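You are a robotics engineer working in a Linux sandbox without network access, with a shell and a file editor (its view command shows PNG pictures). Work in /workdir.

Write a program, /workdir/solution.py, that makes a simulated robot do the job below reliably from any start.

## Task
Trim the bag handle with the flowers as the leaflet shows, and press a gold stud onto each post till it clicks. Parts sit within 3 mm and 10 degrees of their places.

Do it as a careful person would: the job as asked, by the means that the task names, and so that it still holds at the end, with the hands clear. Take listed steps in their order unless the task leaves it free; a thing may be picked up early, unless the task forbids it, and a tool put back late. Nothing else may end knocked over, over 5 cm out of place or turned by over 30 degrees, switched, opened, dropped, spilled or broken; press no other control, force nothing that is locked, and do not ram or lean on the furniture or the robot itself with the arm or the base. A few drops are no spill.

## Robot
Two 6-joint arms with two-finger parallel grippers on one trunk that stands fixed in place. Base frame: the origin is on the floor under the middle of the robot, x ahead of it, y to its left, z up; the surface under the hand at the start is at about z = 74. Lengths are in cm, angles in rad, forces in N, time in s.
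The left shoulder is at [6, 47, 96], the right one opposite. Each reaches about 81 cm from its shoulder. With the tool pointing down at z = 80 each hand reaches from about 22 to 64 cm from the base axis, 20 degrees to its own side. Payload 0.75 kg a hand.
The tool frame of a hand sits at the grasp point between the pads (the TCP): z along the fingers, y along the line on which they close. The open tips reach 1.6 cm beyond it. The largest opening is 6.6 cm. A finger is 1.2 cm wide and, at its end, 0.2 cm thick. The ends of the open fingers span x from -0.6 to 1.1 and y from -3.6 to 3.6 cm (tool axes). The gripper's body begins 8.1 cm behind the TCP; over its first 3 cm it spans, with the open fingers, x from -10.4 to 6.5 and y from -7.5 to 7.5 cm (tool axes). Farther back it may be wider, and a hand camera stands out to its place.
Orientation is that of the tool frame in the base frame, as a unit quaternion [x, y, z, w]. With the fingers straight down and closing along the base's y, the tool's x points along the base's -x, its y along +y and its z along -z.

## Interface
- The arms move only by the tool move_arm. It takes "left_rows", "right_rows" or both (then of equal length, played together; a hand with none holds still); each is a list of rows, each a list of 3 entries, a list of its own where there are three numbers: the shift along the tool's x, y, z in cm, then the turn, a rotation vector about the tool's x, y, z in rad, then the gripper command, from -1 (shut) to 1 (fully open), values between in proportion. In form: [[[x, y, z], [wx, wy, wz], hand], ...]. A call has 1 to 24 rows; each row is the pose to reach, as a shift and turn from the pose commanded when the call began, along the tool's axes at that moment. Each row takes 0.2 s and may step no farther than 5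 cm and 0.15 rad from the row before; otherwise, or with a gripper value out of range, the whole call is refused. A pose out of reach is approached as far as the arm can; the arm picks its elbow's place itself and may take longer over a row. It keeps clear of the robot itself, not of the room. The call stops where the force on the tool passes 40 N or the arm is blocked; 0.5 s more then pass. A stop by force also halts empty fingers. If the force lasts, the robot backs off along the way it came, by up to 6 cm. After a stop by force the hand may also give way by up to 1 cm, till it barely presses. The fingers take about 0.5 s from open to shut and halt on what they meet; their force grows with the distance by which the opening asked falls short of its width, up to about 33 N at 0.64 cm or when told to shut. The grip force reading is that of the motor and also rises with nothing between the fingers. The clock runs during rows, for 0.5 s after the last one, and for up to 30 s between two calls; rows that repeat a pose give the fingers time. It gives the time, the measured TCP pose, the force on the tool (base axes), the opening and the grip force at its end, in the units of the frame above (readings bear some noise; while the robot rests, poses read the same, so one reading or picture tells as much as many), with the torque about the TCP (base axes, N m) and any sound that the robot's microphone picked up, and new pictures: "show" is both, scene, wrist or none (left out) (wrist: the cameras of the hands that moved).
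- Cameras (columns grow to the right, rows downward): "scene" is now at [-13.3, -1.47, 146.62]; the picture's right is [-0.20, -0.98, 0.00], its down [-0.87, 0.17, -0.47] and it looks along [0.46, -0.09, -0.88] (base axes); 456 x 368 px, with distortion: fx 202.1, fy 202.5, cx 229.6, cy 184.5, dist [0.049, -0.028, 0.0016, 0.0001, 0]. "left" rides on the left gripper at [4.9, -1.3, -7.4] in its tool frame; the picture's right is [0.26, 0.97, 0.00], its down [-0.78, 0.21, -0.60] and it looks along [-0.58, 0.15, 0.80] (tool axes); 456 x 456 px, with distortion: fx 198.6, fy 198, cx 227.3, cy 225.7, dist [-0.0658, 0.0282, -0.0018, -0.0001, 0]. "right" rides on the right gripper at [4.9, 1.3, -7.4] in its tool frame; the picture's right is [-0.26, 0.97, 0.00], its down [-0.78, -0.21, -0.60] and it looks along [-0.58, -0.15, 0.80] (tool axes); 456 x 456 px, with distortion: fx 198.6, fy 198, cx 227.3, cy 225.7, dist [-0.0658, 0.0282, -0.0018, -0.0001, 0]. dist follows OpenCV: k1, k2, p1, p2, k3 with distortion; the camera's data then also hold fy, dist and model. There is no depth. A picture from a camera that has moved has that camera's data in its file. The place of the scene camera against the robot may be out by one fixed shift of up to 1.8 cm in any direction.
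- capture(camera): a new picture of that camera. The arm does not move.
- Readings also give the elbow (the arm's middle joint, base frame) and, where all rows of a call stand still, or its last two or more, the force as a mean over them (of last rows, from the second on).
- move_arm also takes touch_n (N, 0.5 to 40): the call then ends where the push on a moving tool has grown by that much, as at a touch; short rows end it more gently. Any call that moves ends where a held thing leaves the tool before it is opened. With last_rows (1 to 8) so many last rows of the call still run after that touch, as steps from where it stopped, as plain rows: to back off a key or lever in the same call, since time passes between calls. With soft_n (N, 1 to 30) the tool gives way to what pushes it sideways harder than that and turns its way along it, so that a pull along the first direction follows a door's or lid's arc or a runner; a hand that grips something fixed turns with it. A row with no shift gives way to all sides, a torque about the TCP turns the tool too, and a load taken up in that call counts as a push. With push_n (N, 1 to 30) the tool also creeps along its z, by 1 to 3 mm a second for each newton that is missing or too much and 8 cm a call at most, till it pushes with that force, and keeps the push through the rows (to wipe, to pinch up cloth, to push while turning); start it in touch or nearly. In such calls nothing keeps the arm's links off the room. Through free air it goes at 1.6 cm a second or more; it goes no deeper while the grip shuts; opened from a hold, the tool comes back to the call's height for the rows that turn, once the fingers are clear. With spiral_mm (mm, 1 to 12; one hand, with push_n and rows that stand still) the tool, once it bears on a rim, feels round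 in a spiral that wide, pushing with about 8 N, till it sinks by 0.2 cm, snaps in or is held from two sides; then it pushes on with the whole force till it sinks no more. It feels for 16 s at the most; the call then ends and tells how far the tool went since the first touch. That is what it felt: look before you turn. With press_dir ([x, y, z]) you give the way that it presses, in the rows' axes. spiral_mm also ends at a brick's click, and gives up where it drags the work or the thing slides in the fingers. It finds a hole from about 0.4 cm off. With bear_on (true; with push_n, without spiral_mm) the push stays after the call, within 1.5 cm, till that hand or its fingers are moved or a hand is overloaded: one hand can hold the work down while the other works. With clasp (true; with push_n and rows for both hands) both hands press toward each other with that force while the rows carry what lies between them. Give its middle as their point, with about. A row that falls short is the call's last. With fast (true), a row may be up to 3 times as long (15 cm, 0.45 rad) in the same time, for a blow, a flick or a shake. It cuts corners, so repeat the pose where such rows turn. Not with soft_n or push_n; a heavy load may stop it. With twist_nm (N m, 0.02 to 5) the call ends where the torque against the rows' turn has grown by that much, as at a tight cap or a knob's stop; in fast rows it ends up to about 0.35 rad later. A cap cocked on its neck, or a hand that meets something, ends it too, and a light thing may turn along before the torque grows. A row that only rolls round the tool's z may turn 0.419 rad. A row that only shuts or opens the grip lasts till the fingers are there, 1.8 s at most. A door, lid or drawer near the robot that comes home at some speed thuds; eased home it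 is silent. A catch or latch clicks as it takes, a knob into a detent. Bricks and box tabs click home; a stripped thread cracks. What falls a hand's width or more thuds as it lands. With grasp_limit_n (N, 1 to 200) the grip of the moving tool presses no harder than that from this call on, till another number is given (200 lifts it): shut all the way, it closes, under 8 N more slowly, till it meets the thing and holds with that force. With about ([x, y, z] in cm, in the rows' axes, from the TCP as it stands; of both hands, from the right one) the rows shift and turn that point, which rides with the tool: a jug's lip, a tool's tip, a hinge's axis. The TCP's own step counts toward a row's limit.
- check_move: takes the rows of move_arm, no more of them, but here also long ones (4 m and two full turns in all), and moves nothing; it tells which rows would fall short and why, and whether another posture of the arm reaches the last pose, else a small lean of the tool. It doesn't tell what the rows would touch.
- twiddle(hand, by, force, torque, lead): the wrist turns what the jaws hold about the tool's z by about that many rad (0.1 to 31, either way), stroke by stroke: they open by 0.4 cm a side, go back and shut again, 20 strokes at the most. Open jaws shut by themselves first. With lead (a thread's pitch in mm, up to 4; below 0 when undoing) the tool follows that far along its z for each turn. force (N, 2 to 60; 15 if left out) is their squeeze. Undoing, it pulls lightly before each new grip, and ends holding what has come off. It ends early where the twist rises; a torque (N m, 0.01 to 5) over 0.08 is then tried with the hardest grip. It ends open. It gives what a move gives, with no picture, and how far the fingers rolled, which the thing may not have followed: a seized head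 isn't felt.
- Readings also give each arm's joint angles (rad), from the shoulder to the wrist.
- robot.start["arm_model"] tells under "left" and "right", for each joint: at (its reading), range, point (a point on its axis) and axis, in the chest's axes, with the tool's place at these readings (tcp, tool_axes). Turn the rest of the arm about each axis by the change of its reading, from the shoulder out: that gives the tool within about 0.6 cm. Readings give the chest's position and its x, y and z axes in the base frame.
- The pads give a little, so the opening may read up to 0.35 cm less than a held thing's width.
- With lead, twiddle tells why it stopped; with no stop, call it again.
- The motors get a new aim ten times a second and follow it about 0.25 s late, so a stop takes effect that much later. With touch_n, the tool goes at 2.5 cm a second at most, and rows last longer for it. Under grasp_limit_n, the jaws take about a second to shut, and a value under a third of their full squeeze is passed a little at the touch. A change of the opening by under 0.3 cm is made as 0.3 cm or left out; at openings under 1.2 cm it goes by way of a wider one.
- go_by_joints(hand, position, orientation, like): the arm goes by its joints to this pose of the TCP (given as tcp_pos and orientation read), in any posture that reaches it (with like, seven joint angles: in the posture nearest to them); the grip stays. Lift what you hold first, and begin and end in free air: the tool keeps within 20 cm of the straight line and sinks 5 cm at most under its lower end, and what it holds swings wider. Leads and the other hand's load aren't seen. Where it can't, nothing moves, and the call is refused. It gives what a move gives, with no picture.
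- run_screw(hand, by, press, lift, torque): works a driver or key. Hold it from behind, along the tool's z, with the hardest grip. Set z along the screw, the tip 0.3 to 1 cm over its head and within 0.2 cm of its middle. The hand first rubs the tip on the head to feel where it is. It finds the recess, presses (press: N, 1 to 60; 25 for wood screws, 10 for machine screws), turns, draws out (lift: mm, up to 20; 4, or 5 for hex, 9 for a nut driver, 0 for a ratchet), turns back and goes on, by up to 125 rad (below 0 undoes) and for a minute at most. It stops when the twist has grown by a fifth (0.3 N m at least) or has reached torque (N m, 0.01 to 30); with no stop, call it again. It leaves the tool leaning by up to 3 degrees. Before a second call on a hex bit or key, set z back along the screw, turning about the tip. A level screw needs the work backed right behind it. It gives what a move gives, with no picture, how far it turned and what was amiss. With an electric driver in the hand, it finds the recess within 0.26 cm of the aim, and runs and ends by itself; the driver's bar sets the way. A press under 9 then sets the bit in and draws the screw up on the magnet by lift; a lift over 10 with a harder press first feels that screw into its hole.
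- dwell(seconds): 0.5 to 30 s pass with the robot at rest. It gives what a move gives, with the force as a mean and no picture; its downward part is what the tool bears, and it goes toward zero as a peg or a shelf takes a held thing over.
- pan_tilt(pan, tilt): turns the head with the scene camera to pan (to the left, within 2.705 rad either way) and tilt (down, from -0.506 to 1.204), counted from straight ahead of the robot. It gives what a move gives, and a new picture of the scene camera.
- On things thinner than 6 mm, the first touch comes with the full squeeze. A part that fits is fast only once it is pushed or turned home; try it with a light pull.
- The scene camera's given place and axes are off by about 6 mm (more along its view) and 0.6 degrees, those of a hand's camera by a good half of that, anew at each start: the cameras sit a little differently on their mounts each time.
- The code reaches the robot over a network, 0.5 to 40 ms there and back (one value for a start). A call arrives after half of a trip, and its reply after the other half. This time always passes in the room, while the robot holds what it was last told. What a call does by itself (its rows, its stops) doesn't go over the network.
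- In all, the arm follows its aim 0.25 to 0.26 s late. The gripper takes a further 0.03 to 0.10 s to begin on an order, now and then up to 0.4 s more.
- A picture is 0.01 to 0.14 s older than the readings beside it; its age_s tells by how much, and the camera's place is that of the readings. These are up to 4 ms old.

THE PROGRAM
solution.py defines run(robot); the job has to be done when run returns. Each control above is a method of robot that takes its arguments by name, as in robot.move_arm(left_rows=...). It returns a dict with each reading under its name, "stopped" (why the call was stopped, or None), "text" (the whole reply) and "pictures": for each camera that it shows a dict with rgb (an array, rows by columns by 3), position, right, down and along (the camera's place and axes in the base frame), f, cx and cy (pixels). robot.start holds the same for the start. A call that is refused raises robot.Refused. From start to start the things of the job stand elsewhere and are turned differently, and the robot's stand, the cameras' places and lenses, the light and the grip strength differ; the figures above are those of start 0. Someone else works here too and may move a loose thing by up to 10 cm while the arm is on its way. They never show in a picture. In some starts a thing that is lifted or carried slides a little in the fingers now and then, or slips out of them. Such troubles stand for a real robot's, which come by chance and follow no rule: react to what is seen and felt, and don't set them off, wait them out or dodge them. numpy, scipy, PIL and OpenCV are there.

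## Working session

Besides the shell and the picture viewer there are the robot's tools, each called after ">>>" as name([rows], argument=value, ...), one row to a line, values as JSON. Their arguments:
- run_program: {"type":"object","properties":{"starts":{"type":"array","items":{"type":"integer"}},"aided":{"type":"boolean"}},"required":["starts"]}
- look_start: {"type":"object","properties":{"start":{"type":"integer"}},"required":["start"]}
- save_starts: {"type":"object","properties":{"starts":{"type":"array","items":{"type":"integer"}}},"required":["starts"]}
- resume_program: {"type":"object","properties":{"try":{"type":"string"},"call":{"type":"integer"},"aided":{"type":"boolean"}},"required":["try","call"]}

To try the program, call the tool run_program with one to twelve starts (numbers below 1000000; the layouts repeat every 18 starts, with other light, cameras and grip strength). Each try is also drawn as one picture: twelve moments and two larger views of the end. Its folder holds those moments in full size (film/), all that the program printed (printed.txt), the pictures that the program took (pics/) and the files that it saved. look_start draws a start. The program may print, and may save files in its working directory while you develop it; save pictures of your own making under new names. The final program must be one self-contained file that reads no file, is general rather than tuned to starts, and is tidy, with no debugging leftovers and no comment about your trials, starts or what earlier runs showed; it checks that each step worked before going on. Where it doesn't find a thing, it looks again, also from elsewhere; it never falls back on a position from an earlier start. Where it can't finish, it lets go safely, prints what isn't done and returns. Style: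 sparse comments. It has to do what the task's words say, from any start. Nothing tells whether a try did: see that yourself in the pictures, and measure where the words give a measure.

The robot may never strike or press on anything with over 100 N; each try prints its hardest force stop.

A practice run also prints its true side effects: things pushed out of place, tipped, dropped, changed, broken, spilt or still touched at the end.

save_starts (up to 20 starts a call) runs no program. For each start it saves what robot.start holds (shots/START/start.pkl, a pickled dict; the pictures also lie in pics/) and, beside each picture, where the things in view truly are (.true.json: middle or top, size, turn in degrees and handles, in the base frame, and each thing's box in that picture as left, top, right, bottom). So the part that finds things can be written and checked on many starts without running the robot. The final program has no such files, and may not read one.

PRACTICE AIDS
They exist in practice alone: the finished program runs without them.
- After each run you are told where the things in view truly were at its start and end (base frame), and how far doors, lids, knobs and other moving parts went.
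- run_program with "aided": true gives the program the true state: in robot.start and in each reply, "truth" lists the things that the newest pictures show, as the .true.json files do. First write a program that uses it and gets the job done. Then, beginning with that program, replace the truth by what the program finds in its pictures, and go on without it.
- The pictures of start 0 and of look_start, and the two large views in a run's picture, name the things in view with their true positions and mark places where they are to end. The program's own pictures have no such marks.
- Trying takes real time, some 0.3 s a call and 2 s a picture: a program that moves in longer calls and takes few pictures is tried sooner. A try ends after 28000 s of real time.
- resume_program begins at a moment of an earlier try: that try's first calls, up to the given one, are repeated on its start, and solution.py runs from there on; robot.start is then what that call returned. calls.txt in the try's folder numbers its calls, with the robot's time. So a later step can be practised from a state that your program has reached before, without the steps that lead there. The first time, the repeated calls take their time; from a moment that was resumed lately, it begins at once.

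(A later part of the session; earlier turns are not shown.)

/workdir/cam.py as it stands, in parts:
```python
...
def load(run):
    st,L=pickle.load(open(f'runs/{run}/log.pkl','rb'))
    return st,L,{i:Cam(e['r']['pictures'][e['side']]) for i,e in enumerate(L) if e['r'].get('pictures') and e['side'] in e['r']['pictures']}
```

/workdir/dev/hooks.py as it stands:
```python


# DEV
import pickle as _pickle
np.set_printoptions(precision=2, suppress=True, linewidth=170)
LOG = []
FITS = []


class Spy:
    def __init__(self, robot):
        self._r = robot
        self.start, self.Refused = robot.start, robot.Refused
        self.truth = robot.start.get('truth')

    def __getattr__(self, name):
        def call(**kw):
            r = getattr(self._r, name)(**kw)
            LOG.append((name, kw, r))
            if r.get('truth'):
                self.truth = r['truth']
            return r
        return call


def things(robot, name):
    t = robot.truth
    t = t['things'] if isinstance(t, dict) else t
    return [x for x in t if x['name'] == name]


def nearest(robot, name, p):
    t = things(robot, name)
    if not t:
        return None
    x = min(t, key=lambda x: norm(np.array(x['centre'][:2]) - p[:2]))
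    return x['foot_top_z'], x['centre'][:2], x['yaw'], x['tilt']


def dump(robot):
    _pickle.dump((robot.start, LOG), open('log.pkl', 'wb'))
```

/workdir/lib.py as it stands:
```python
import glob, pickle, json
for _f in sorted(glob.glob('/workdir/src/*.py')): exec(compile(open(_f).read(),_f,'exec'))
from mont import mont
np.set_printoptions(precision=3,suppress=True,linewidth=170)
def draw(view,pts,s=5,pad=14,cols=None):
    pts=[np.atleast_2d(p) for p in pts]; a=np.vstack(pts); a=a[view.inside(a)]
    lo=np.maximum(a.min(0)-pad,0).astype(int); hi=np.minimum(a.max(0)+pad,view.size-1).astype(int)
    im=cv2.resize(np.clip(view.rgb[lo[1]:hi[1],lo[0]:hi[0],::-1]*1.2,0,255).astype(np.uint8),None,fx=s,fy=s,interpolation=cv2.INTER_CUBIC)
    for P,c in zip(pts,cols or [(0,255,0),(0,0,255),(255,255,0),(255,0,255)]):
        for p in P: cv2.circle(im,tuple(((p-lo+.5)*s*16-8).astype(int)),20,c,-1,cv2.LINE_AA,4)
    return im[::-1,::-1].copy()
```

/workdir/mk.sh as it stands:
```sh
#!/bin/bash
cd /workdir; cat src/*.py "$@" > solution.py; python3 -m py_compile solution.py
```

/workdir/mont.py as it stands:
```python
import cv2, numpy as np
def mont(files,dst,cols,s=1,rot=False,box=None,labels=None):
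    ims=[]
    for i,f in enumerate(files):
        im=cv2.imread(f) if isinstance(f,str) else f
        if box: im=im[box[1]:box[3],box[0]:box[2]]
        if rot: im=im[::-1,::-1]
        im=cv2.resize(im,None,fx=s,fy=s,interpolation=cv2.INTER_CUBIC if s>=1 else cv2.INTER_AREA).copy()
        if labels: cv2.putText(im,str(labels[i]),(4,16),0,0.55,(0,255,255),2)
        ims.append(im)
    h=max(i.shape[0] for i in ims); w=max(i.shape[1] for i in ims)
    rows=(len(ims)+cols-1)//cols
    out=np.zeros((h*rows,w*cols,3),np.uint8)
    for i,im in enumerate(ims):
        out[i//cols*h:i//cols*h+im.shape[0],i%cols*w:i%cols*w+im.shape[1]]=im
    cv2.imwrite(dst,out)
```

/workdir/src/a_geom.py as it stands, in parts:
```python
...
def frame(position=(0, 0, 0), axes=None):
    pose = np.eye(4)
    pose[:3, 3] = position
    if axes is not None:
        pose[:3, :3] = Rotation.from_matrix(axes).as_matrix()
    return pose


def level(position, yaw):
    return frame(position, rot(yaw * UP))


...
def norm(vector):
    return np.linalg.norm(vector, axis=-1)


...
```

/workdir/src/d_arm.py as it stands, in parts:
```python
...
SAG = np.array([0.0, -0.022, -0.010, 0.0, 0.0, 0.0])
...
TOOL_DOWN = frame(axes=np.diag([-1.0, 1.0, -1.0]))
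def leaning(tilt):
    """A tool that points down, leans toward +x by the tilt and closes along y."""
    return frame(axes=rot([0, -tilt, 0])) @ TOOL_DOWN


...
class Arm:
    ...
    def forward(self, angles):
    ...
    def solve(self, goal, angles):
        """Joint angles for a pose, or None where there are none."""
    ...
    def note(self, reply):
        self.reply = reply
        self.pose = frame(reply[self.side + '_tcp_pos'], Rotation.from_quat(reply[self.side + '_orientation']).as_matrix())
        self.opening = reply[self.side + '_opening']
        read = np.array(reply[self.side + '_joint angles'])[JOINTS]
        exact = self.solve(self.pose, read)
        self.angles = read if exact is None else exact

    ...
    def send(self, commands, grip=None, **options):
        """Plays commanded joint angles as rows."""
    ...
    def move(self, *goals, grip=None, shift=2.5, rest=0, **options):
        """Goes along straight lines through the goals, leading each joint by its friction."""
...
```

>>> run_program(starts=[8], aided=true)

```text
start 8: the program ran to its end; ended at 92 s after 56 calls; force stops 0; side effects: none; picture: runs/007_start8/film.png
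truly, at the start (base frame, cm): large flower middle [41.0, 17.0, 75.8], turned -47.0 degrees; large flower middle [33.6, 22.1, 75.8], turned -98.0 degrees; large flower middle [40.0, 9.1, 75.8], turned -30.0 degrees; large flower middle [31.5, 6.2, 75.8], turned -64.0 degrees; large flower middle [32.6, 14.2, 75.8], turned -81.0 degrees; small flower middle [32.3, -22.3, 75.8], turned -84.0 degrees; small flower middle [38.2, -26.8, 75.8], turned -33.0 degrees; small flower middle [33.5, -15.8, 75.8], turned -101.0 degrees; small flower middle [39.4, -20.3, 75.8], turned -50.0 degrees; small flower middle [31.0, -28.8, 75.8], turned -67.0 degrees; press stud middle [25.1, -12.3, 74.7], turned 109.0 degrees; press stud middle [33.8, 39.2, 74.7], turned 19.0 degrees; press stud middle [38.6, -7.6, 74.7], turned -106.0 degrees; press stud middle [29.1, -9.4, 74.7], turned -6.0 degrees; large peg board middle [36.5, 13.6, 75.0], turned -98.0 degrees; bag handle middle [49.5, 2.0, 75.9], turned -90.0 degrees
truly, at the end (base frame, cm): large flower middle [49.5, 13.1, 75.8], turned -27.0 degrees; large flower middle [33.4, 21.9, 75.8], turned -94.0 degrees; large flower middle [39.9, 9.1, 75.8], turned -29.0 degrees; large flower middle [31.5, 6.1, 75.8], turned -63.0 degrees; large flower middle [32.5, 14.1, 75.8], turned -80.0 degrees; small flower middle [32.3, -22.3, 75.8], turned -84.0 degrees; small flower middle [38.2, -26.8, 75.8], turned -33.0 degrees; small flower middle [33.5, -15.8, 75.8], turned -101.0 degrees; small flower middle [39.4, -20.3, 75.8], turned -50.0 degrees; small flower middle [31.0, -28.8, 75.8], turned -67.0 degrees; press stud middle [25.1, -12.3, 74.7], turned 109.0 degrees; press stud middle [38.6, -7.6, 74.7], turned -106.0 degrees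; press stud middle [29.1, -9.4, 74.7], turned -6.0 degrees; leaflet middle [69.1, 7.6, 87.3], turned -86.0 degrees; bag handle middle [49.5, 2.0, 75.9], turned -90.0 degrees; large peg board middle [36.4, 13.5, 75.0], turned -97.0 degrees
.6
right_gripper_force: 0.1
right_joint angles: [0.353, -0.363, 0.0, 1.991, 0.002, 1.501, 0.353]
right_elbow: [1.21, -48.81, 126.21]
left joints allow a 
opening 0.0 ([74.0, 75.4], [33.8, 39.5], 21.0, 0)
held 0.0 [-0.79 -0.22 -0.56  0.29  0.77  0.15] [0.3  0.2  0.3  2.85 4.56 0.01]
47 6 handle [49.37  1.66 75.39] [  0.78  -0.51 -90.34] [88, 157] grip [-0.79 -0.22 -0.56  0.29  0.77  0.15] 0.00
    rel [ 0.82 -0.17  7.06  0.06 -0.83 59.88] ([74.0, 75.4], [38.6, -7.6], -106.0, 0) ([74.9, 76.8], [49.4, 2.1], -90.0, 0)
48 3.2 handle [49.24  1.64 75.32] [  0.69  -0.44 -90.45] [63, 128] grip [-0.79 -0.22 -0.56  0.29  0.77  0.15] 0.00
    rel [ 0.16  0.47  4.34  0.43 -0.97 60.01] ([74.0, 75.4], [38.6, -7.6], -106.0, 0) ([74.9, 76.8], [49.4, 2.1], -90.0, 0)
49 2.2 handle [49.2   1.66 75.34] [  0.64  -0.48 -90.5 ] [61, 111] grip [-0.78 -0.19 -0.55  0.17  0.85  0.15] 0.10
    rel [ 0.26  0.46  3.22  0.24 -0.88 59.67] ([74.0, 75.4], [38.6, -7.6], -106.0, 0) ([74.9, 76.8], [49.4, 2.1], -90.0, 0)
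50 1.7 handle [49.17  1.62 75.35] [  0.73  -0.57 -90.53] [62, 115] grip [-0.74 -0.2  -0.52  0.2   0.92  0.15] 0.02
    rel [ 0.32  0.4   2.63  0.02 -0.64 59.72] ([74.0, 75.4], [38.6, -7.6], -106.0, 0) ([74.9, 76.8], [49.4, 2.1], -90.0, 0)
51 1.0     rel [ 0.35  0.49  1.92  0.47 -1.14 59.87] ([74.0, 75.4], [38.6, -7.6], -106.0, 0) [0.1, 0.2, 1.4] None
52 0.3     rel [ 0.4   0.52  1.14  0.6  -0.95 59.65] ([74.0, 75.4], [38.6, -7.6], -106.0, 0) [1.6, -1.1, 1.6] None
time: 87.6
left_tcp_pos: [51.16, 12.1, 77.54]
left_orientation: [0.258, 0.927, -0.076, 0.263]
left_wrist_force: [-5.0, 0.8, 6.8]
left_mean force: [0.53, -0.42, 8.91]
left_moment: [-0.06, -0.01, -0.01]
left_opening: 0.0
left_gripper_force: 25.7
left_joint angles: [0.682, 0.723, 0.0, 1.58, -0.237, 0.297, 0.346]
left_elbow: [24.89, 31.68, 114.6]
right_tcp_pos: [29.57, -38.3, 104.46]
right_orientation: [0.0, 1.0, 0.003, 0.006]
right_wrist_force: [-0.3, 0.6, -0.1]
right_mean force: [0.12, -0.03, -0.02]
right_moment: [0.02, 0.03, 0.01]
right_opening: 6.6
right_gripper_force: 0.2
right_joint angles: [0.354, -0.363, 0.0, 1.991, 0.002, 1.501, 0.353]
right_elbow: [1.21, -48.81, 126.21]
left joints allow a turn about the tool's z of: [3.316, -2.618]
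the left tool went since the first touch: [0.8, -0.22, -0.08]
chest position: [-0.02, 0.01, 96.0]
chest axes: [[1.0, 0.0, 0.0002], [0.0, 1.0, 0.0], [-0.0002, 0.0, 1.0]]
head pan, tilt: [-0.068, 1.147] ([74.0, 75.4], [38.6, -7.6], -106.0, 0)
end ([74.0, 75.4], [38.6, -7.6], -106.0, 0)
```

```bash
cd /workdir && grep -v '^right_\|^chest\|^head' runs/007_start8/printed.txt | cut -c1-250 | head -90; cat > pics.py <<'E'
import sys
from lib import *
run=sys.argv[1]; st,L=pickle.load(open(glob.glob(f'runs/{run}*/log.pkl')[0],'rb'))
idx=[i for a in sys.argv[2].split(',') for i in (range(int(a.split('-')[0]),int(a.split('-')[1])+1) if '-' in a else [int(a)])]
ims=[];lab=[]
for i in idx:
    if i>len(L): continue
    for k,p in (L[i-1][2].get('pictures') or {}).items():
        im=p['rgb'][...,::-1]
        if k!='scene':
            im=im[::-1,::-1]
            if len(sys.argv)>3 and sys.argv[3]=='z': im=cv2.resize(im[190:400,110:350],None,fx=1.9,fy=1.9,interpolation=cv2.INTER_CUBIC)
        ims.append(im.copy()); lab.append(i)
mont(ims,'v/a.png',4 if len(ims)>6 else 3,1,False,None,lab)
E
python3 pics.py 007 3-18
```

```text
===== large pink [41.0, 17.0, 75.8] -47.0
3 h 7 share 0.80 place [41.13 16.46 75.13] rot [  0.08  -0.84 -47.29] miss [-0.43  0.37  7.1  -0.2   1.25 13.08] sig [0.06 0.02 0.08 0.89 0.96 0.52]
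4 h 3 share 0.84 place [41.04 16.64 75.22] rot [  0.6   -0.66 -47.44] miss [ 0.09  0.    2.64 -0.29 -0.01 -0.06] sig [0.04 0.01 0.04 0.62 0.64 0.46]
5 h 1.2 share 0.95 place [40.99 16.63 75.25] rot [  0.74  -1.1  -47.32] miss [-0.23  0.12  0.86 -0.29  0.89  0.21] sig [0.04 0.01 0.03 0.5  0.48 0.48]
6 h 0.3 share 0.84 place [40.98 16.66 75.27] rot [  0.74  -1.12 -47.14] miss [-0.15  0.12 -0.07 -0.04  0.26  0.15] sig [0.04 0.01 0.03 0.48 0.46 0.54]
7 h 0 share 0.92 place [40.99 16.67 75.27] rot [  0.6   -1.04 -47.29] miss [-0.13 -0.04 -0.11  0.19  0.3   0.48] sig [0.04 0.01 0.03 0.45 0.46 0.5 ]
time: 11.8
left_tcp_pos: [40.85, 16.75, 77.2]
left_orientation: [0.387, 0.886, -0.091, 0.237]
left_wrist_force: [-0.6, 0.6, 2.6]
left_mean force: [-1.23, 1.23, 1.79]
left_moment: [0.02, 0.09, 0.01]
left_opening: 4.52
left_gripper_force: 18.8
left_joint angles: [0.698, 0.499, 0.0, 2.049, 0.433, 0.091, -0.548]
left_elbow: [21.0, 34.41, 119.49]
left joints allow a 
opening 4.52 ([78.4, 79.3], [41.1, 17.2], -46.0, 0)
held 0.68 [ 0.12  0.1   0.06 -0.84 -0.5  -0.09] [0.06 0.01 0.04 0.53 0.54 0.42]
11 6 handle [49.37  1.52 75.36] [  0.81  -0.42 -90.43] [79, 154] grip [ 0.09  0.06 -0.01 -0.94 -3.45  0.15] 0.67
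    rel [-0.21 -0.22  4.89  0.45 -1.72 60.46] ([80.3, 81.3], [49.2, 13.4], -29.0, 1) ([74.9, 76.8], [49.5, 2.0], -90.0, 0)
12 3.2 handle [49.32  1.57 75.38] [  0.71  -0.35 -90.38] [32, 88] grip [ 0.06  0.09  0.01 -0.39 -3.66 -0.08] 0.70
    rel [-0.28 -0.34  2.54  0.49  0.92 59.51] ([78.0, 78.9], [49.0, 13.5], -30.0, 1) ([74.9, 76.8], [49.5, 2.0], -90.0, 0)
13 2.2 handle [49.28  1.55 75.37] [  0.78  -0.49 -90.41] [29, 70] grip [ 0.04  0.05  0.03 -0.62 -3.36  0.32] 0.68
    rel [-0.18 -0.33  1.47 -0.8   1.08 60.29] ([76.9, 77.9], [49.1, 13.4], -30.0, 2) ([74.9, 76.8], [49.5, 2.0], -90.0, 0)
14 1.7 handle [49.28  1.56 75.37] [  0.76  -0.36 -90.41] [27, 74] grip [ 0.08  0.06  0.02 -0.76 -3.48  0.27] 0.69
    rel [ 0.03 -0.03  1.56 -0.19 -0.04 59.72] ([77.0, 77.9], [49.4, 13.2], -30.0, 1) ([74.9, 76.8], [49.5, 2.0], -90.0, 0)
15 1.0     rel [-0.01 -0.    0.66 -0.67 -0.23 59.84] ([76.1, 77.0], [49.3, 13.4], -30.0, 0) [1.0, -1.0, 1.9] None
16 0.3     rel [ 0.03  0.04  0.15 -0.47 -0.43 59.49] ([75.5, 76.4], [49.4, 13.3], -30.0, 1) [2.2, -3.1, 1.9] None
end ([75.4, 76.2], [49.4, 13.3], -30.0, 0)
===== large blue [33.6, 22.1, 75.8] -98.0
21 h 7 share 0.78 place [33.62 21.5  75.21] rot [  0.13  -0.41 -38.7 ] miss [-0.33  0.48  7.13 -0.42  0.45  4.41] sig [0.05 0.01 0.08 0.88 0.88 0.51]
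22 h 3 share 0.80 place [33.36 21.4  75.26] rot [ -0.38  -0.2  -38.95] miss [0.04 0.17 2.94 0.03 0.61 1.34] sig [0.04 0.01 0.04 0.62 0.62 0.5 ]
23 h 1.2 share 0.87 place [33.08 21.51 75.13] rot [ -0.22   0.5  -38.82] miss [0.26 0.1  1.82 0.13 0.1  0.36] sig [0.04 0.01 0.03 0.58 0.55 0.53]
24 h 0.3 share 0.77 place [33.07 21.59 75.08] rot [ -0.39   0.66 -39.21] miss [-0.06 -0.33  0.76 -0.08  0.89  1.09] sig [0.04 0.01 0.03 0.53 0.57 0.57]
25 h 0 share 0.75 place [33.03 21.63 75.04] rot [ -0.12   0.98 -38.94] miss [-0.08 -0.14  0.49  0.26  0.86 -0.02] sig [0.04 0.01 0.03 0.51 0.57 0.58]
time: 33.2
left_tcp_pos: [32.84, 21.71, 77.44]
left_orientation: [0.324, 0.918, -0.079, 0.216]
left_wrist_force: [-0.2, 0.6, 4.5]
left_mean force: [-0.37, 0.17, 2.52]
left_moment: [-0.05, 0.02, 0.06]
left_opening: 4.35
left_gripper_force: 17.7
left_joint angles: [0.775, 0.326, 0.0, 2.379, -2.18, 0.045, 2.267]
left_elbow: [16.91, 36.32, 122.51]
left joints allo
opening 2.62 ([75.3, 76.3], [33.4, 21.9], -95.0, 1)
held 0.5384615384615384 [ 0.09 -0.36 -0.47 -1.47 -1.15  2.43] [0.04 0.01 0.03 0.7  0.61 0.64]
29 6 handle [49.41  1.16 75.4 ] [  0.82  -0.55 -90.2 ] [90, 162] grip [ 0.09 -0.36 -0.47 -1.47 -1.15  2.43] 0.00
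    rel [-0.4   0.03  6.79  0.12 -1.14 59.25] ([75.4, 76.2], [49.4, 13.3], -30.0, 0) ([74.9, 76.8], [49.4, 2.1], -90.0, 0)
30 3.2 handle [49.3   1.15 75.38] [  0.79  -0.58 -90.31] [78, 155] grip [ 0.09 -0.36 -0.47 -1.47 -1.15  2.43] 0.00
    rel [ 0.08  0.27  4.01  0.26 -0.46 59.71] ([75.4, 76.2], [49.4, 13.3], -30.0, 0) ([74.9, 76.8], [49.4, 2.1], -90.0, 0)
31 2.2 handle [49.25  1.14 75.38] [  0.79  -0.5  -90.41] [70, 152] grip [ 0.09 -0.36 -0.47 -1.47 -1.15  2.43] 0.00
    rel [ 0.23  0.31  2.98  0.37 -1.13 59.72] ([75.4, 76.2], [49.4, 13.3], -30.0, 0) ([74.9, 76.8], [49.4, 2.1], -90.0, 0)
32 1.7 handle [49.25  1.11 75.38] [  0.8   -0.65 -90.36] [68, 144] grip [ 0.09 -0.36 -0.47 -1.47 -1.15  2.43] 0.00
    rel [ 0.19  0.24  2.44  0.26 -0.89 59.57] ([75.4, 76.2], [49.4, 13.3], -30.0, 0) ([74.9, 76.8], [49.4, 2.1], -90.0, 0)
33 1.0     rel [ 0.23  0.26  1.79  0.24 -0.94 59.82] ([75.4, 76.2], [49.4, 13.3], -30.0, 0) [-2.2, 1.2, 2.3] None
34 0.3     rel [ 0.09  0.27  0.92  0.32 -0.65 59.63] ([75.4, 76.2], [49.4, 13.3], -30.0, 0) [-1.9, 2.7, 1.7] None
end ([75.4, 76.2], [49.4, 13.3], -30.0, 0)
===== stud gold [33.8, 39.2, 74.7] 19.0
39 h 7 share 1.00 place [33.56 39.35 73.64] rot [  0.31  -0.26 -34.38] miss [ 0.66  0.13  8.07 -0.26 -1.09  0.23] sig [0.08 0.02 0.16 1.65 2.23 0.01]
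40 h 3 share 1.00 place [33.23 39.13 73.69] rot [  0.6   -0.63 -34.38] miss [ 0.92  0.64  3.55  0.02 -1.18 -0.48] sig [0.06 0.02 0.09 1.6  2.22 0.01]
41 h 1.2 share 1.00 place [33.18 38.98 73.68] rot [  0.24  -1.3  -34.38] miss [ 0.79  0.41  1.84  0.63 -0.68 -0.18] sig [0.06 0.02 0.07 1.56 2.17 0.01]
42 h 0.3 share 0.90 place [33.15 38.94 73.74] rot [ -0.21  -2.06 -34.39] miss [ 0.88  0.24  0.91  0.31 -0.6  -0.11] sig [0.07 0.02 0.06 1.72 2.15 0.01]
43 h 0 share 0.85 place [33.17 38.89 73.72] rot [  0.21  -2.67 -34.37] miss [ 0.89  0.24  0.6  -0.19 -1.01 -0.27] sig [0.06 0.02 0.05 1.72 2.12 0.01]
time: 57.9
left_tcp_pos: [33.8, 38.69, 76.54]
left_orientation: [0.287, 0.918, -0.076, 0.264]
left_wrist_force: [0.2, 0.4, 1.3]
left_mean force: [0.25, -0.17, 0.33]
left_moment: [-0.05, -0.1, 0.02]
left_opening: 0.0
left_gripper_force: 26.0
left_joint angles: [0.129, 0.286, 0.0, 2.688, 2.522, 0.41, -2.981]
left_elbow: [20.12, 45.2, 123.11]
left joints allow a 
opening 0.0 ([74.0, 75.4], [33.8, 39.5], 21.0, 0)
held 0.0 [-0.79 -0.22 -0.56  0.29  0.77  0.15] [0.3  0.2  0.3  2.85 4.56 0.01]
47 6 handle [49.37  1.66 75.39] [  0.78  -0.51 -90.34] [88, 157] grip [-0.79 -0.22 -0.56  0.29  0.77  0.15] 0.00
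    rel [ 0.82 -0.17  7.06  0.06 -0.83 59.88] ([74.0, 75.4], [38.6, -7.6], -106.0, 0) ([74.9, 76.8], [49.4, 2.1], -90.0, 0)
48 3.2 handle [49.24  1.64 75.32] [  0.69  -0.44 -90.45] [63, 128] grip [-0.79 -0.22 -0.56  0.29  0.77  0.15] 0.00
    rel [ 0.16  0.47  4.34  0.43 -0.97 60.01] ([74.0, 75.4], [38.6, -7.6], -106.0, 0) ([74.9, 76.8], [49.4, 2.1], -90.0, 0)
49 2.2 handle [49.2   1.66 75.34] [  0.64  -0.48 -90.5 ] [61, 111] grip [-0.78 -0.19 -0.55  0.17  0.85  0.15] 0.10
    rel [ 0.26  0.46  3.22  0.24 -0.88 59.67] ([74.0, 75.4], [38.6, -7.6], -106.0, 0) ([74.9, 76.8], [49.4, 2.1], -90.0, 0)
50 1.7 handle [49.17  1.62 75.35] [  0.73  -0.57 -90.53] [62, 115] grip [-0.74 -0.2  -0.52  0.2   0.92  0.15] 0.02
    rel [ 0.32  0.4   2.63  0.02 -0.64 59.72] ([74.0, 75.4], [38.6, -7.6], -106.0, 0) ([74.9, 76.8], [49.4, 2.1], -90.0, 0)
51 1.0     rel [ 0.35  0.49  1.92  0.47 -1.14 59.87] ([74.0, 75.4], [38.6, -7.6], -106.0, 0) [0.1, 0.2, 1.4] None
52 0.3     rel [ 0.4   0.52  1.14  0.6  -0.95 59.65] ([74.0, 75.4], [38.6, -7.6], -106.0, 0) [1.6, -1.1, 1.6] None
time: 87.6
```

View /workdir/v/a.png

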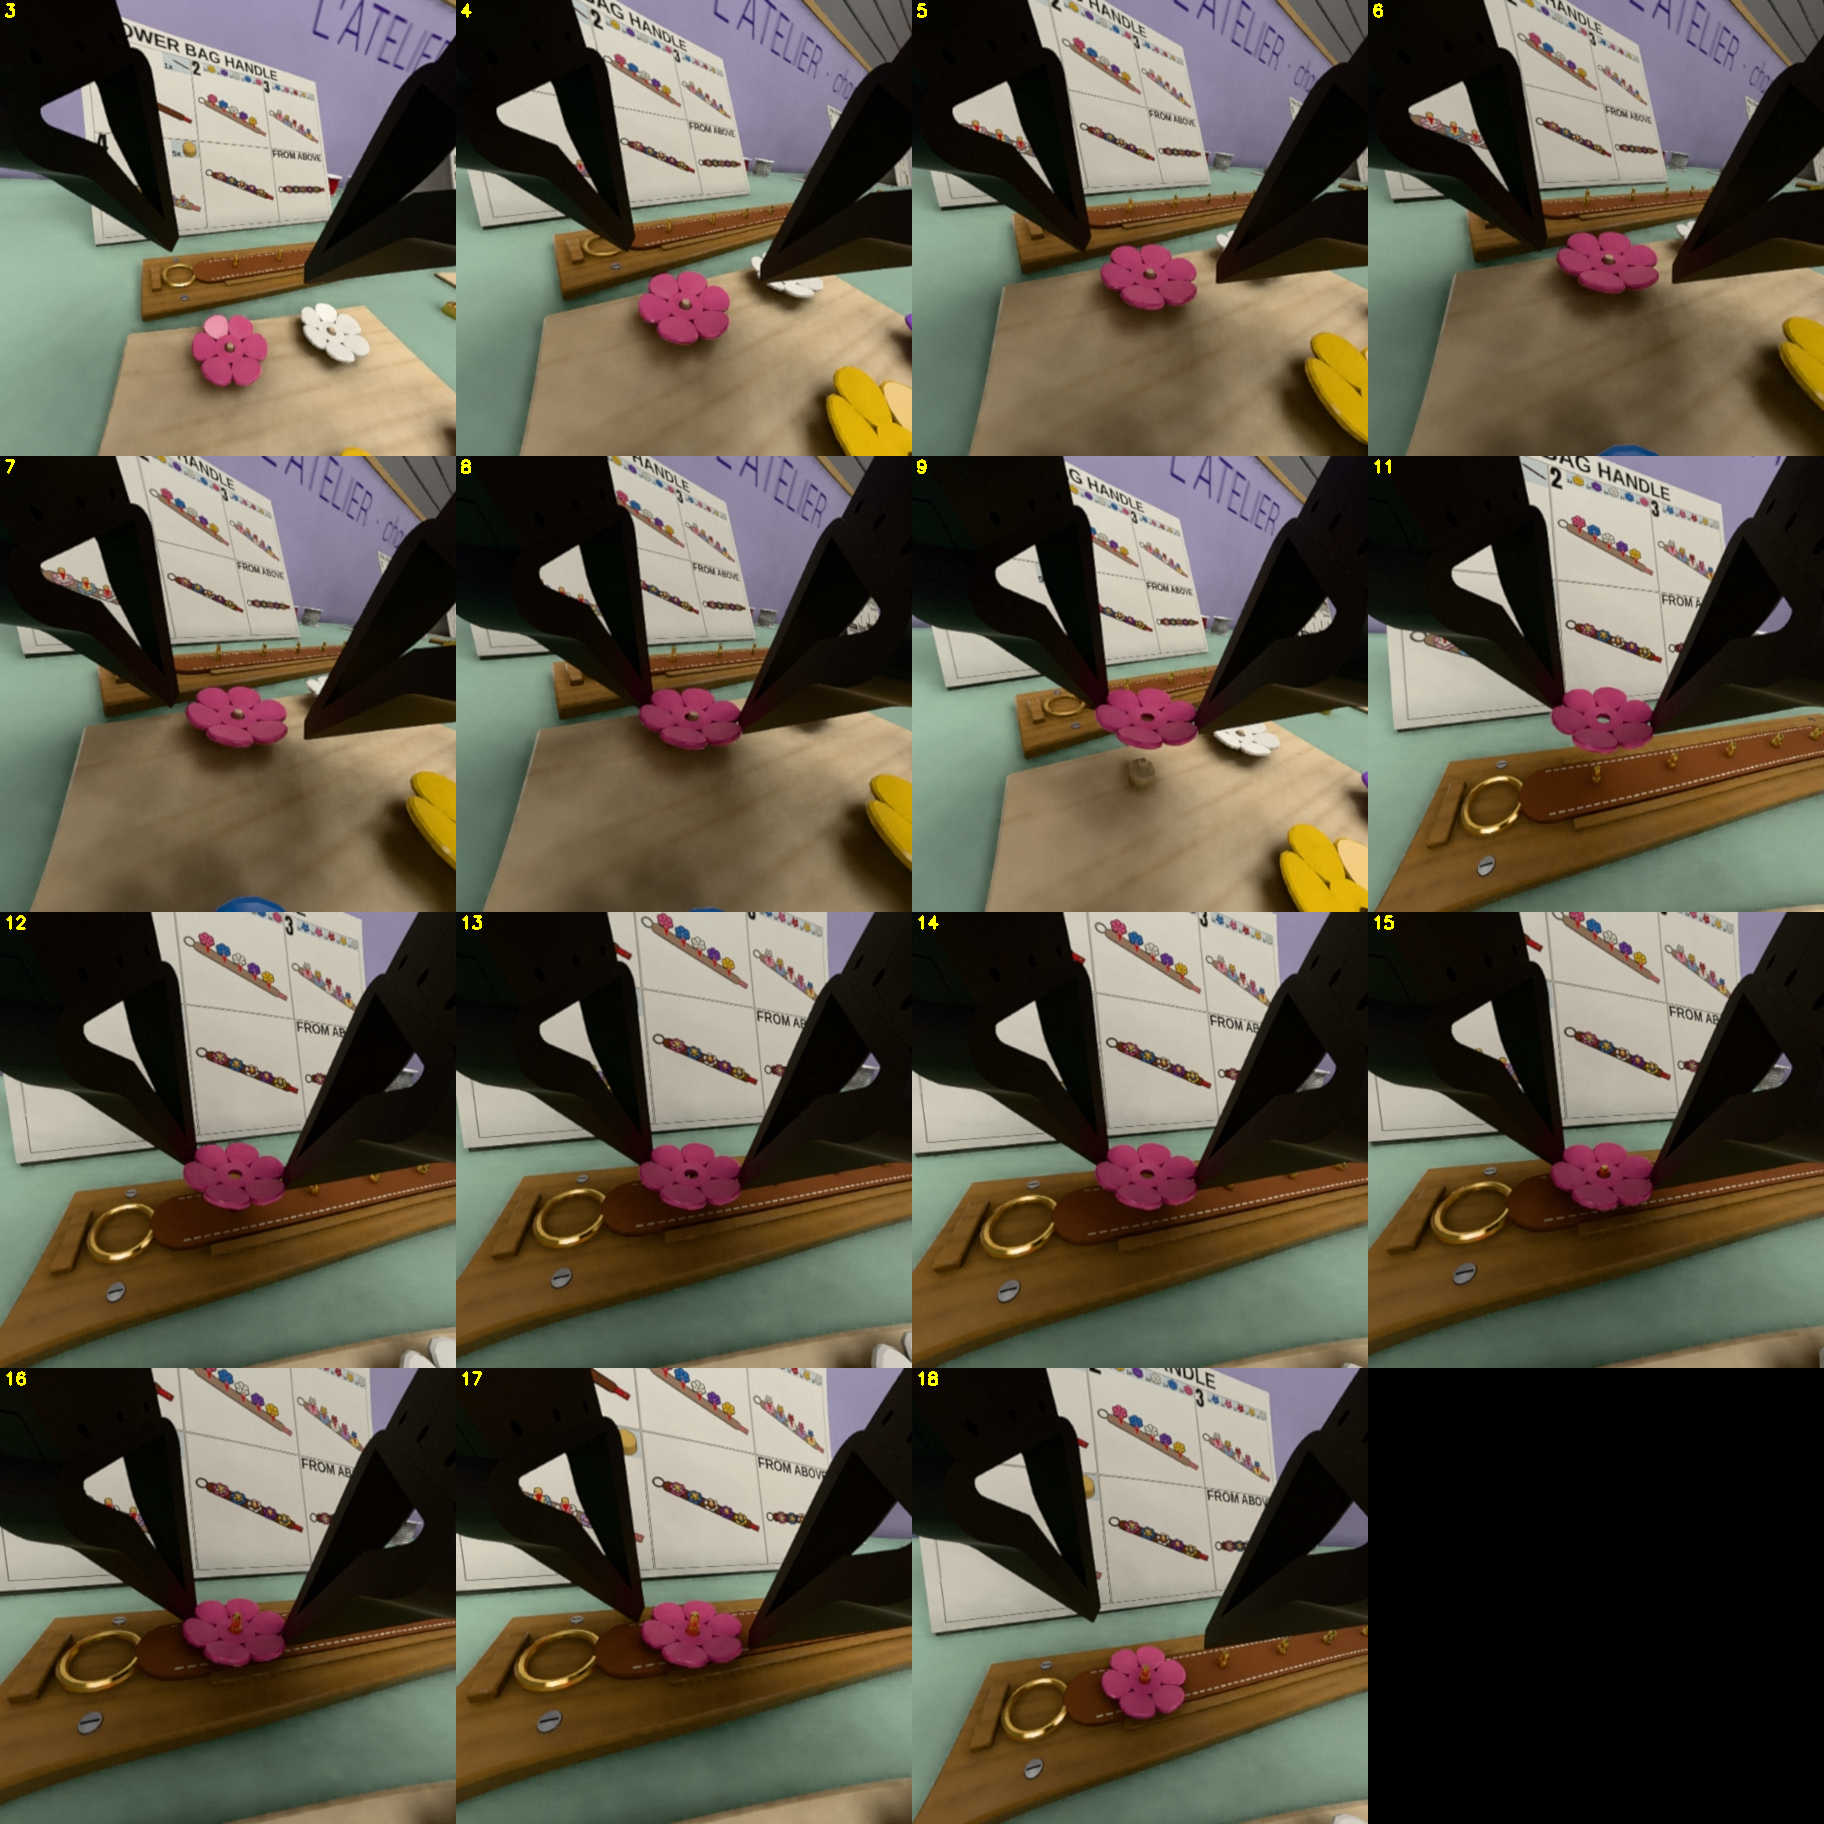

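```bash
cd /workdir && cat > dev/exp2.py <<'E'


def run(robot):
    robot = Spy(robot)
    rng = np.random.default_rng(1)
    D = []
    arms = Arm(robot, 'left'), Arm(robot, 'right')
    for a, s in zip(arms, (1, -1)):
        a.move(frame((30, 38 * s, 104)) @ TOOL_DOWN)
    for a, s in zip(arms, (1, -1)):
        g = frame((35, 30 * s, 95)) @ TOOL_DOWN
        a.note(robot.go_by_joints(hand=a.side, position=g[:3, 3].tolist(), orientation=Rotation.from_matrix(g[:3, :3]).as_quat().tolist()))
        a.lead = a.solve(g, a.angles) - a.angles
        for x, y, yaw, t in [(32, 35, -.5, 0), (32, 20, -.5, .1), (40, 20, 0, .2), (32, 5, -1.2, .3), (45, 10, -.5, .3), (48, 0, -.5, .4), (48, -10, -.9, .6), (50, 28, -.5, .3), (38, -12, -1, .5)]:
            g = level((x, y * s, 84), yaw * s) @ leaning(t)
            a.move(g)
            q0 = a.solve(g, a.angles)
            for k in range(10):
                before, q = a.angles, q0 + rng.choice([-1, 1], 6) * rng.uniform(0.01, 0.04, 6) + SAG
                c0 = a.angles + a.lead
                a.send([(c0 + q) / 2, q])
                D.append((a.side, before, a.angles, c0, q, a.forward(a.angles)[1], a.reply[a.side + '_elbow'], a.pose))
        a.move(frame((30, 38 * s, 104)) @ TOOL_DOWN)
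    _pickle.dump(D, open('fr.pkl', 'wb'))
E
./mk.sh dev/hooks.py dev/exp2.py
```

```text
(no output)
```

>>> run_program(starts=[8,21,40], aided=true)

```text
start 8: the program ran to its end; ended at 229 s after 204 calls; force stops 0; side effects: none; picture: runs/008_start8/film.png
truly, at the start (base frame, cm): large flower middle [41.0, 17.0, 75.8], turned -47.0 degrees; large flower middle [33.6, 22.1, 75.8], turned -98.0 degrees; large flower middle [40.0, 9.1, 75.8], turned -30.0 degrees; large flower middle [31.5, 6.2, 75.8], turned -64.0 degrees; large flower middle [32.6, 14.2, 75.8], turned -81.0 degrees; small flower middle [32.3, -22.3, 75.8], turned -84.0 degrees; small flower middle [38.2, -26.8, 75.8], turned -33.0 degrees; small flower middle [33.5, -15.8, 75.8], turned -101.0 degrees; small flower middle [39.4, -20.3, 75.8], turned -50.0 degrees; small flower middle [31.0, -28.8, 75.8], turned -67.0 degrees; press stud middle [25.1, -12.3, 74.7], turned 109.0 degrees; press stud middle [33.8, 39.2, 74.7], turned 19.0 degrees; press stud middle [38.6, -7.6, 74.7], turned -106.0 degrees; press stud middle [29.1, -9.4, 74.7], turned -6.0 degrees; large peg board middle [36.5, 13.6, 75.0], turned -98.0 degrees; bag handle middle [49.5, 2.0, 75.9], turned -90.0 degrees
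truly, at the end (base frame, cm): large flower middle [41.0, 17.0, 75.8], turned -47.0 degrees; large flower middle [33.6, 22.1, 75.8], turned -98.0 degrees; large flower middle [40.0, 9.1, 75.8], turned -30.0 degrees; large flower middle [31.5, 6.2, 75.8], turned -64.0 degrees; large flower middle [32.6, 14.2, 75.8], turned -81.0 degrees; small flower middle [32.3, -22.3, 75.8], turned -84.0 degrees; small flower middle [38.2, -26.8, 75.8], turned -33.0 degrees; small flower middle [33.5, -15.8, 75.8], turned -101.0 degrees; small flower middle [39.4, -20.3, 75.8], turned -50.0 degrees; small flower middle [31.0, -28.8, 75.8], turned -67.0 degrees; press stud middle [25.1, -12.3, 74.7], turned 109.0 degrees; press stud middle [33.8, 39.2, 74.7], turned 19.0 degrees; press stud middle [38.6, -7.6, 74.7], turned -106.0 degrees; press stud middle [29.1, -9.4, 74.7], turned -6.0 degrees; letter c stamp middle [37.4, -48.7, 76.0], turned -90.0 degrees; letter e stamp middle [43.6, -48.7, 76.0], turned -90.0 degrees

start 21: the program ran to its end; ended at 228 s after 204 calls; force stops 0; side effects: none; picture: runs/008_start21/film.png
truly, at the start (base frame, cm): large flower middle [48.7, 36.3, 75.8], turned -37.0 degrees; large flower middle [40.6, 40.1, 75.8], turned -88.0 degrees; large flower middle [48.9, 28.3, 75.8], turned -20.0 degrees; large flower middle [41.1, 24.1, 75.8], turned -54.0 degrees; large flower middle [40.8, 32.1, 75.8], turned -71.0 degrees; small flower middle [43.3, -8.8, 75.8], turned -88.0 degrees; small flower middle [48.9, -13.6, 75.8], turned -37.0 degrees; small flower middle [44.9, -2.4, 75.8], turned -105.0 degrees; small flower middle [50.5, -7.2, 75.8], turned -54.0 degrees; small flower middle [41.6, -15.2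, 75.8], turned -71.0 degrees; press stud middle [35.7, 51.8, 74.7], turned 16.0 degrees; press stud middle [34.9, 20.8, 74.7], turned 18.0 degrees; press stud middle [47.2, 5.0, 74.7], turned 19.0 degrees; press stud middle [36.0, -24.3, 74.7], turned -42.0 degrees; press stud middle [33.7, 32.8, 74.7], turned -49.0 degrees; large peg board middle [44.8, 32.2, 75.0], turned -88.0 degrees
truly, at the end (base frame, cm): large flower middle [48.7, 36.3, 75.8], turned -37.0 degrees; large flower middle [40.6, 40.1, 75.8], turned -88.0 degrees; large flower middle [48.9, 28.3, 75.8], turned -20.0 degrees; large flower middle [41.1, 24.1, 75.8], turned -54.0 degrees; large flower middle [40.8, 32.1, 75.8], turned -71.0 degrees; small flower middle [43.3, -8.8, 75.8], turned -88.0 degrees; small flower middle [48.9, -13.6, 75.8], turned -37.0 degrees; small flower middle [44.9, -2.4, 75.8], turned -105.0 degrees; small flower middle [50.5, -7.2, 75.8], turned -54.0 degrees; small flower middle [41.6, -15.2, 75.8], turned -71.0 degrees; press stud middle [35.7, 51.8, 74.7], turned 16.0 degrees; press stud middle [34.9, 20.8, 74.7], turned 18.0 degrees; press stud middle [47.2, 5.0, 74.7], turned 19.0 degrees; press stud middle [36.0, -24.3, 74.7], turned -42.0 degrees; press stud middle [35.3, 38.0, 74.7], turned -44.0 degrees; letter c stamp middle [47.4, -38.7, 76.0], turned -90.0 degrees

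start 40: the program ran to its end; ended at 232 s after 204 calls; force stops 0; side effects: none; picture: runs/008_start40/film.png
truly, at the start (base frame, cm): large flower middle [46.3, 17.2, 75.8], turned -40.0 degrees; large flower middle [38.4, 21.4, 75.8], turned -91.0 degrees; large flower middle [46.1, 9.2, 75.8], turned -23.0 degrees; large flower middle [38.1, 5.4, 75.8], turned -57.0 degrees; large flower middle [38.2, 13.4, 75.8], turned -74.0 degrees; small flower middle [41.4, -30.8, 75.8], turned -59.0 degrees; small flower middle [48.6, -32.3, 75.8], turned -8.0 degrees; small flower middle [39.7, -24.4, 75.8], turned -76.0 degrees; small flower middle [47.0, -25.9, 75.8], turned -25.0 degrees; small flower middle [43.0, -37.2, 75.8], turned -42.0 degrees; press stud middle [45.0, -16.4, 74.7], turned 78.0 degrees; press stud middle [66.8, 8.6, 74.7], turned 178.0 degrees; press stud middle [56.1, 15.9, 74.7], turned -34.0 degrees; press stud middle [34.4, -14.6, 74.7], turned -158.0 degrees; press stud middle [32.1, -27.0, 74.7], turned 38.0 degrees; large peg board middle [42.2, 13.3, 75.0], turned -91.0 degrees
truly, at the end (base frame, cm): large flower middle [46.3, 17.2, 75.8], turned -40.0 degrees; large flower middle [38.4, 21.4, 75.8], turned -91.0 degrees; large flower middle [46.1, 9.2, 75.8], turned -23.0 degrees; large flower middle [38.1, 5.4, 75.8], turned -57.0 degrees; large flower middle [38.2, 13.4, 75.8], turned -74.0 degrees; small flower middle [41.4, -30.8, 75.8], turned -59.0 degrees; small flower middle [48.6, -32.3, 75.8], turned -8.0 degrees; small flower middle [39.7, -24.4, 75.8], turned -76.0 degrees; small flower middle [47.0, -25.9, 75.8], turned -25.0 degrees; small flower middle [43.0, -37.2, 75.8],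 turned -42.0 degrees; press stud middle [45.0, -16.4, 74.7], turned 78.0 degrees; press stud middle [66.8, 8.6, 74.7], turned 178.0 degrees; press stud middle [56.1, 15.9, 74.7], turned -34.0 degrees; press stud middle [34.4, -14.6, 74.7], turned -158.0 degrees; press stud middle [32.1, -27.0, 74.7], turned 38.0 degrees; small peg board middle [44.5, -29.9, 75.0], turned -76.0 degrees
```

```bash
cd /workdir && cat > t_fr.py <<'E'
from lib import *
for run in ('8','21','40'):
    D=pickle.load(open(f'runs/008_start{run}/fr.pkl','rb'))
    for side in ('left','right'):
        d=[x for x in D if x[0]==side]
        b,a,c0,c=[np.array([x[i] for x in d]) for i in (1,2,3,4)]
        Jm=np.array([x[5] for x in d]); P=np.array([x[7] for x in d]); el=np.array([x[6] for x in d])
        sh=np.array([6,47*(1 if side=='left' else -1),96.]); wr=P[:,:3,3]-20*P[:,:3,2]
        rad=wr[:,:2]-sh[:2]; rad/=norm(rad)[:,None]
        re,rw,rt=[np.sum((p[:,:2]-sh[:2])*rad,1) for p in (el,wr,P[:,:3,3])]
        out=[]
        for j in range(6):
            ok=abs(a-b)[:,j]>0.008; s=np.sign(a-b)[ok,j]; lead=(c-a)[ok,j]*1e3
            lev={1:(rw+re+0.5*(rt-rw))/50,2:(rw-re+.5*(rt-rw))/30,4:Jm[:,2,4]/10,3:Jm[:,2,3]/10}.get(j)
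            A=np.stack([np.ones(ok.sum()),s]+([lev[ok],lev[ok]*s if j in(1,2) else abs(lev[ok])*s] if lev is not None else []),1)
            x=np.linalg.lstsq(A,lead,rcond=None)[0]
            out.append(f'j{j} {np.round(x,1)} r{np.std(lead-A@x):.1f}')
        print(run,side,' | '.join(out))
E
python3 t_fr.py
```

```text
8 left j0 [-0.6  1.1] r3.2 | j1 [ -3.1   2.1 -12.    9.3] r4.4 | j2 [  2.3  14.6 -12.6 -10.1] r9.9 | j3 [ 0.2  2.9 -1.9  3.3] r3.5 | j4 [-0.9  5.7 -0.8 -5.3] r6.4 | j5 [-0.5  1.7] r4.5
8 right j0 [0.4 0.8] r2.8 | j1 [  2.4   6.3 -15.6   5.4] r6.6 | j2 [-13.4  15.5   6.5 -11.2] r9.7 | j3 [0.  2.7 6.2 5.3] r3.2 | j4 [ 0.5  3.4  5.  -2.6] r5.3 | j5 [1.  1.4] r4.9
21 left j0 [-0.3  1.3] r3.0 | j1 [ -2.6   6.7 -13.2   5.4] r4.5 | j2 [ 0.7  4.  -8.7  3.6] r6.1 | j3 [-0.5  3.   5.4  7. ] r4.0 | j4 [ 0.2  5.2  1.5 -1.6] r4.4 | j5 [-0.1  2.1] r5.0
21 right j0 [-0.  -0.1] r2.3 | j1 [-4.3  6.  -9.7  5.1] r4.8 | j2 [ 0.  14.8 -9.1 -9.7] r8.9 | j3 [ 0.4  4.2  3.9 -7.4] r3.3 | j4 [-1.2  6.1  0.  -4. ] r5.8 | j5 [-0.   3.2] r4.0
40 left j0 [0.1 0.8] r2.8 | j1 [-7.2 10.2 -8.5  2.6] r5.8 | j2 [  2.   11.5 -11.   -5.4] r9.0 | j3 [ 0.8  3.5  2.8 -0.3] r3.3 | j4 [1.  3.6 0.7 0.4] r6.0 | j5 [-0.1  2.4] r4.5
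40 right j0 [0.1 0.3] r2.9 | j1 [  2.5   5.9 -16.7   5.9] r4.4 | j2 [-2.9 14.9 -3.8 -7.8] r6.4 | j3 [ 0.6  3.5 -0.5  0.2] r4.2 | j4 [-1.5  4.8  1.7 -1.6] r4.7 | j5 [-1.   2.7] r4.9
```

```bash
cd /workdir && sed -i 's|a.send(\[(c0 + q) / 2, q\])|a.send([c0 + (q - c0) * (1 - (1 - u) ** 2) for u in np.linspace(0, 1, 9)[1:]])|; s|for k in range(10)|for k in range(8)|' dev/exp2.py && ./mk.sh dev/hooks.py dev/exp2.py
```

```text
(no output)
```

>>> run_program(starts=[8], aided=true)

```text
start 8: the program ran to its end; ended at 367 s after 168 calls; force stops 0; side effects: none; picture: runs/009_start8/film.png
truly, at the start (base frame, cm): large flower middle [41.0, 17.0, 75.8], turned -47.0 degrees; large flower middle [33.6, 22.1, 75.8], turned -98.0 degrees; large flower middle [40.0, 9.1, 75.8], turned -30.0 degrees; large flower middle [31.5, 6.2, 75.8], turned -64.0 degrees; large flower middle [32.6, 14.2, 75.8], turned -81.0 degrees; small flower middle [32.3, -22.3, 75.8], turned -84.0 degrees; small flower middle [38.2, -26.8, 75.8], turned -33.0 degrees; small flower middle [33.5, -15.8, 75.8], turned -101.0 degrees; small flower middle [39.4, -20.3, 75.8], turned -50.0 degrees; small flower middle [31.0, -28.8, 75.8], turned -67.0 degrees; press stud middle [25.1, -12.3, 74.7], turned 109.0 degrees; press stud middle [33.8, 39.2, 74.7], turned 19.0 degrees; press stud middle [38.6, -7.6, 74.7], turned -106.0 degrees; press stud middle [29.1, -9.4, 74.7], turned -6.0 degrees; large peg board middle [36.5, 13.6, 75.0], turned -98.0 degrees; bag handle middle [49.5, 2.0, 75.9], turned -90.0 degrees
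truly, at the end (base frame, cm): large flower middle [41.0, 17.0, 75.8], turned -47.0 degrees; large flower middle [33.6, 22.1, 75.8], turned -98.0 degrees; large flower middle [40.0, 9.1, 75.8], turned -30.0 degrees; large flower middle [31.5, 6.2, 75.8], turned -64.0 degrees; large flower middle [32.6, 14.2, 75.8], turned -81.0 degrees; small flower middle [32.3, -22.3, 75.8], turned -84.0 degrees; small flower middle [38.2, -26.8, 75.8], turned -33.0 degrees; small flower middle [33.5, -15.8, 75.8], turned -101.0 degrees; small flower middle [39.4, -20.3, 75.8], turned -50.0 degrees; small flower middle [31.0, -28.8, 75.8], turned -67.0 degrees; press stud middle [25.1, -12.3, 74.7], turned 109.0 degrees; press stud middle [33.8, 39.2, 74.7], turned 19.0 degrees; press stud middle [38.6, -7.6, 74.7], turned -106.0 degrees; press stud middle [29.1, -9.4, 74.7], turned -6.0 degrees; letter c stamp middle [37.4, -48.7, 76.0], turned -90.0 degrees; letter e stamp middle [43.6, -48.7, 76.0], turned -90.0 degrees
```

```bash
cd /workdir && sed -i "s/for run in ('8','21','40')/for run in ('8',)/; s/008_start/009_start/" t_fr.py && python3 t_fr.py
```

```text
8 left j0 [-0.2  2.9] r1.4 | j1 [  0.7   3.1 -15.6   7. ] r3.1 | j2 [-13.8   9.7   7.7  -4.2] r5.2 | j3 [0.3 2.2 1.9 0.4] r3.4 | j4 [ 1.   4.4  4.9 -4.3] r3.7 | j5 [-0.3  1. ] r4.4
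8 right j0 [0.2 2.4] r1.8 | j1 [ -4.1   3.  -10.6   8.4] r2.6 | j2 [  4.3  32.  -14.2 -32.7] r8.0 | j3 [-0.1  2.4 -0.7  6.1] r3.5 | j4 [-0.3  2.   2.6  2. ] r6.3 | j5 [-1.1  0.7] r4.1
```

```bash
cd /workdir && cat > t_fr2.py <<'E'
from lib import *
D=pickle.load(open(f'runs/009_start8/fr.pkl','rb'))
for side in ('left','right'):
    d=[x for x in D if x[0]==side]
    b,a,c0,c=[np.array([x[i] for x in d]) for i in (1,2,3,4)]
    for g in range(0,len(d),8):
        print(side,np.round(a[g],1),end=' ')
        for j in (2,4):
            m=(a-b)[g:g+8,j]*1e3; l=(c-a)[g:g+8,j]*1e3
            print('| +',np.round(l[m>6]).astype(int),'-',np.round(l[m<-6]).astype(int),end=' ')
        print()
E
python3 t_fr2.py
```

```text
left [ 0.4  0.1  2.3  0.   0.7 -0.1] | + [-1  0] - [-10 -13] | + [-4  4  7] - [-1 -4 -7] 
left [ 0.8  0.3  2.1 -0.1  0.8  0.4] | + [-2 -2] - [-14] | + [4 9] - [-1 -2 -7] 
left [ 0.8  0.4  1.8 -0.2  0.8  0.9] | + [1 2] - [-13 -13 -15] | + [4 4 3] - [-5 -1] 
left [ 1.   0.5  1.7  0.1  0.7 -0.3] | + [-1 -3 -1] - [-14  -9 -12  -4] | + [-3  1  3] - [-1 -4 -9] 
left [ 0.8  0.6  1.5 -0.1  0.8  0.3] | + [ 0 -4 -3] - [-14  -7 -16 -13] | + [4 2 0] - [-3 -9 -6] 
left [ 0.9  0.9  1.  -0.2  0.9  0.5] | + [ 2  0 -3] - [-11 -11 -19] | + [-4  1 -1] - [-5 -5 -3] 
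left [ 0.9  1.1  0.5 -0.   0.9  0.1] | + [ 12   1 -10  -4] - [  3 -15 -18] | + [-13  -4  -1] - [-8  0  0  1] 
left [ 0.4  0.4  1.8  0.   0.7 -0.2] | + [-9  1  0] - [-14 -11 -12] | + [5 2 2] - [-4  2 -2 -1] 
left [ 1.1  1.   0.8 -0.1  0.9  0.1] | + [-3  9] - [  3 -12 -20   2  -9] | + [-10   1] - [ -3  -6   1 -14] 
right [ 0.4  0.1  2.3  0.   0.7 -0.1] | + [-3  0  1] - [-13  -7] | + [ 2  8 -6] - [ 2 -9  0 -2 -2] 
right [ 0.8  0.2  2.1 -0.   0.8  0.4] | + [-1 -1  3 -1] - [-13  -5 -15] | + [4 2 3] - [-5 -6  1] 
right [ 0.7  0.4  1.8 -0.2  0.8  0.9] | + [ 0 -8  4] - [-12 -13 -10  -9] | + [ 2 -1  6 -5] - [-2 -8  1 -8] 
right [ 1.   0.4  1.7  0.1  0.7 -0.3] | + [-3 -7 -2] - [-11  -8 -12 -19] | + [ 6  7 -1  7] - [-5 -3] 
right [ 0.8  0.6  1.5 -0.1  0.8  0.4] | + [ -1   3  -4 -13] - [-12  -7] | + [-3 -8  6] - [ -5  -8  -4 -11   4] 
right [ 0.9  0.9  0.9 -0.2  0.9  0.5] | + [-9  1] - [-12 -17 -20  -9  -8] | + [ 6  6 -6] - [-5 -1 -6] 
right [ 0.9  1.1  0.5 -0.   0.9  0.1] | + [-33 -18 -17 -39] - [-15  18  16] | + [ -2   2   7 -18  20] - [-19   0] 
right [ 0.4  0.4  1.7  0.1  0.7 -0.2] | + [-3 -9 -8 -4] - [-12 -12 -12] | + [-9  7  8 -4] - [-7 -9] 
right [ 1.1  1.   0.8 -0.   0.9  0.1] | + [-34 -13  -4] - [-10  -6 -13] | + [-8 14 -7] - [ -8 -11   4  -8] 
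```

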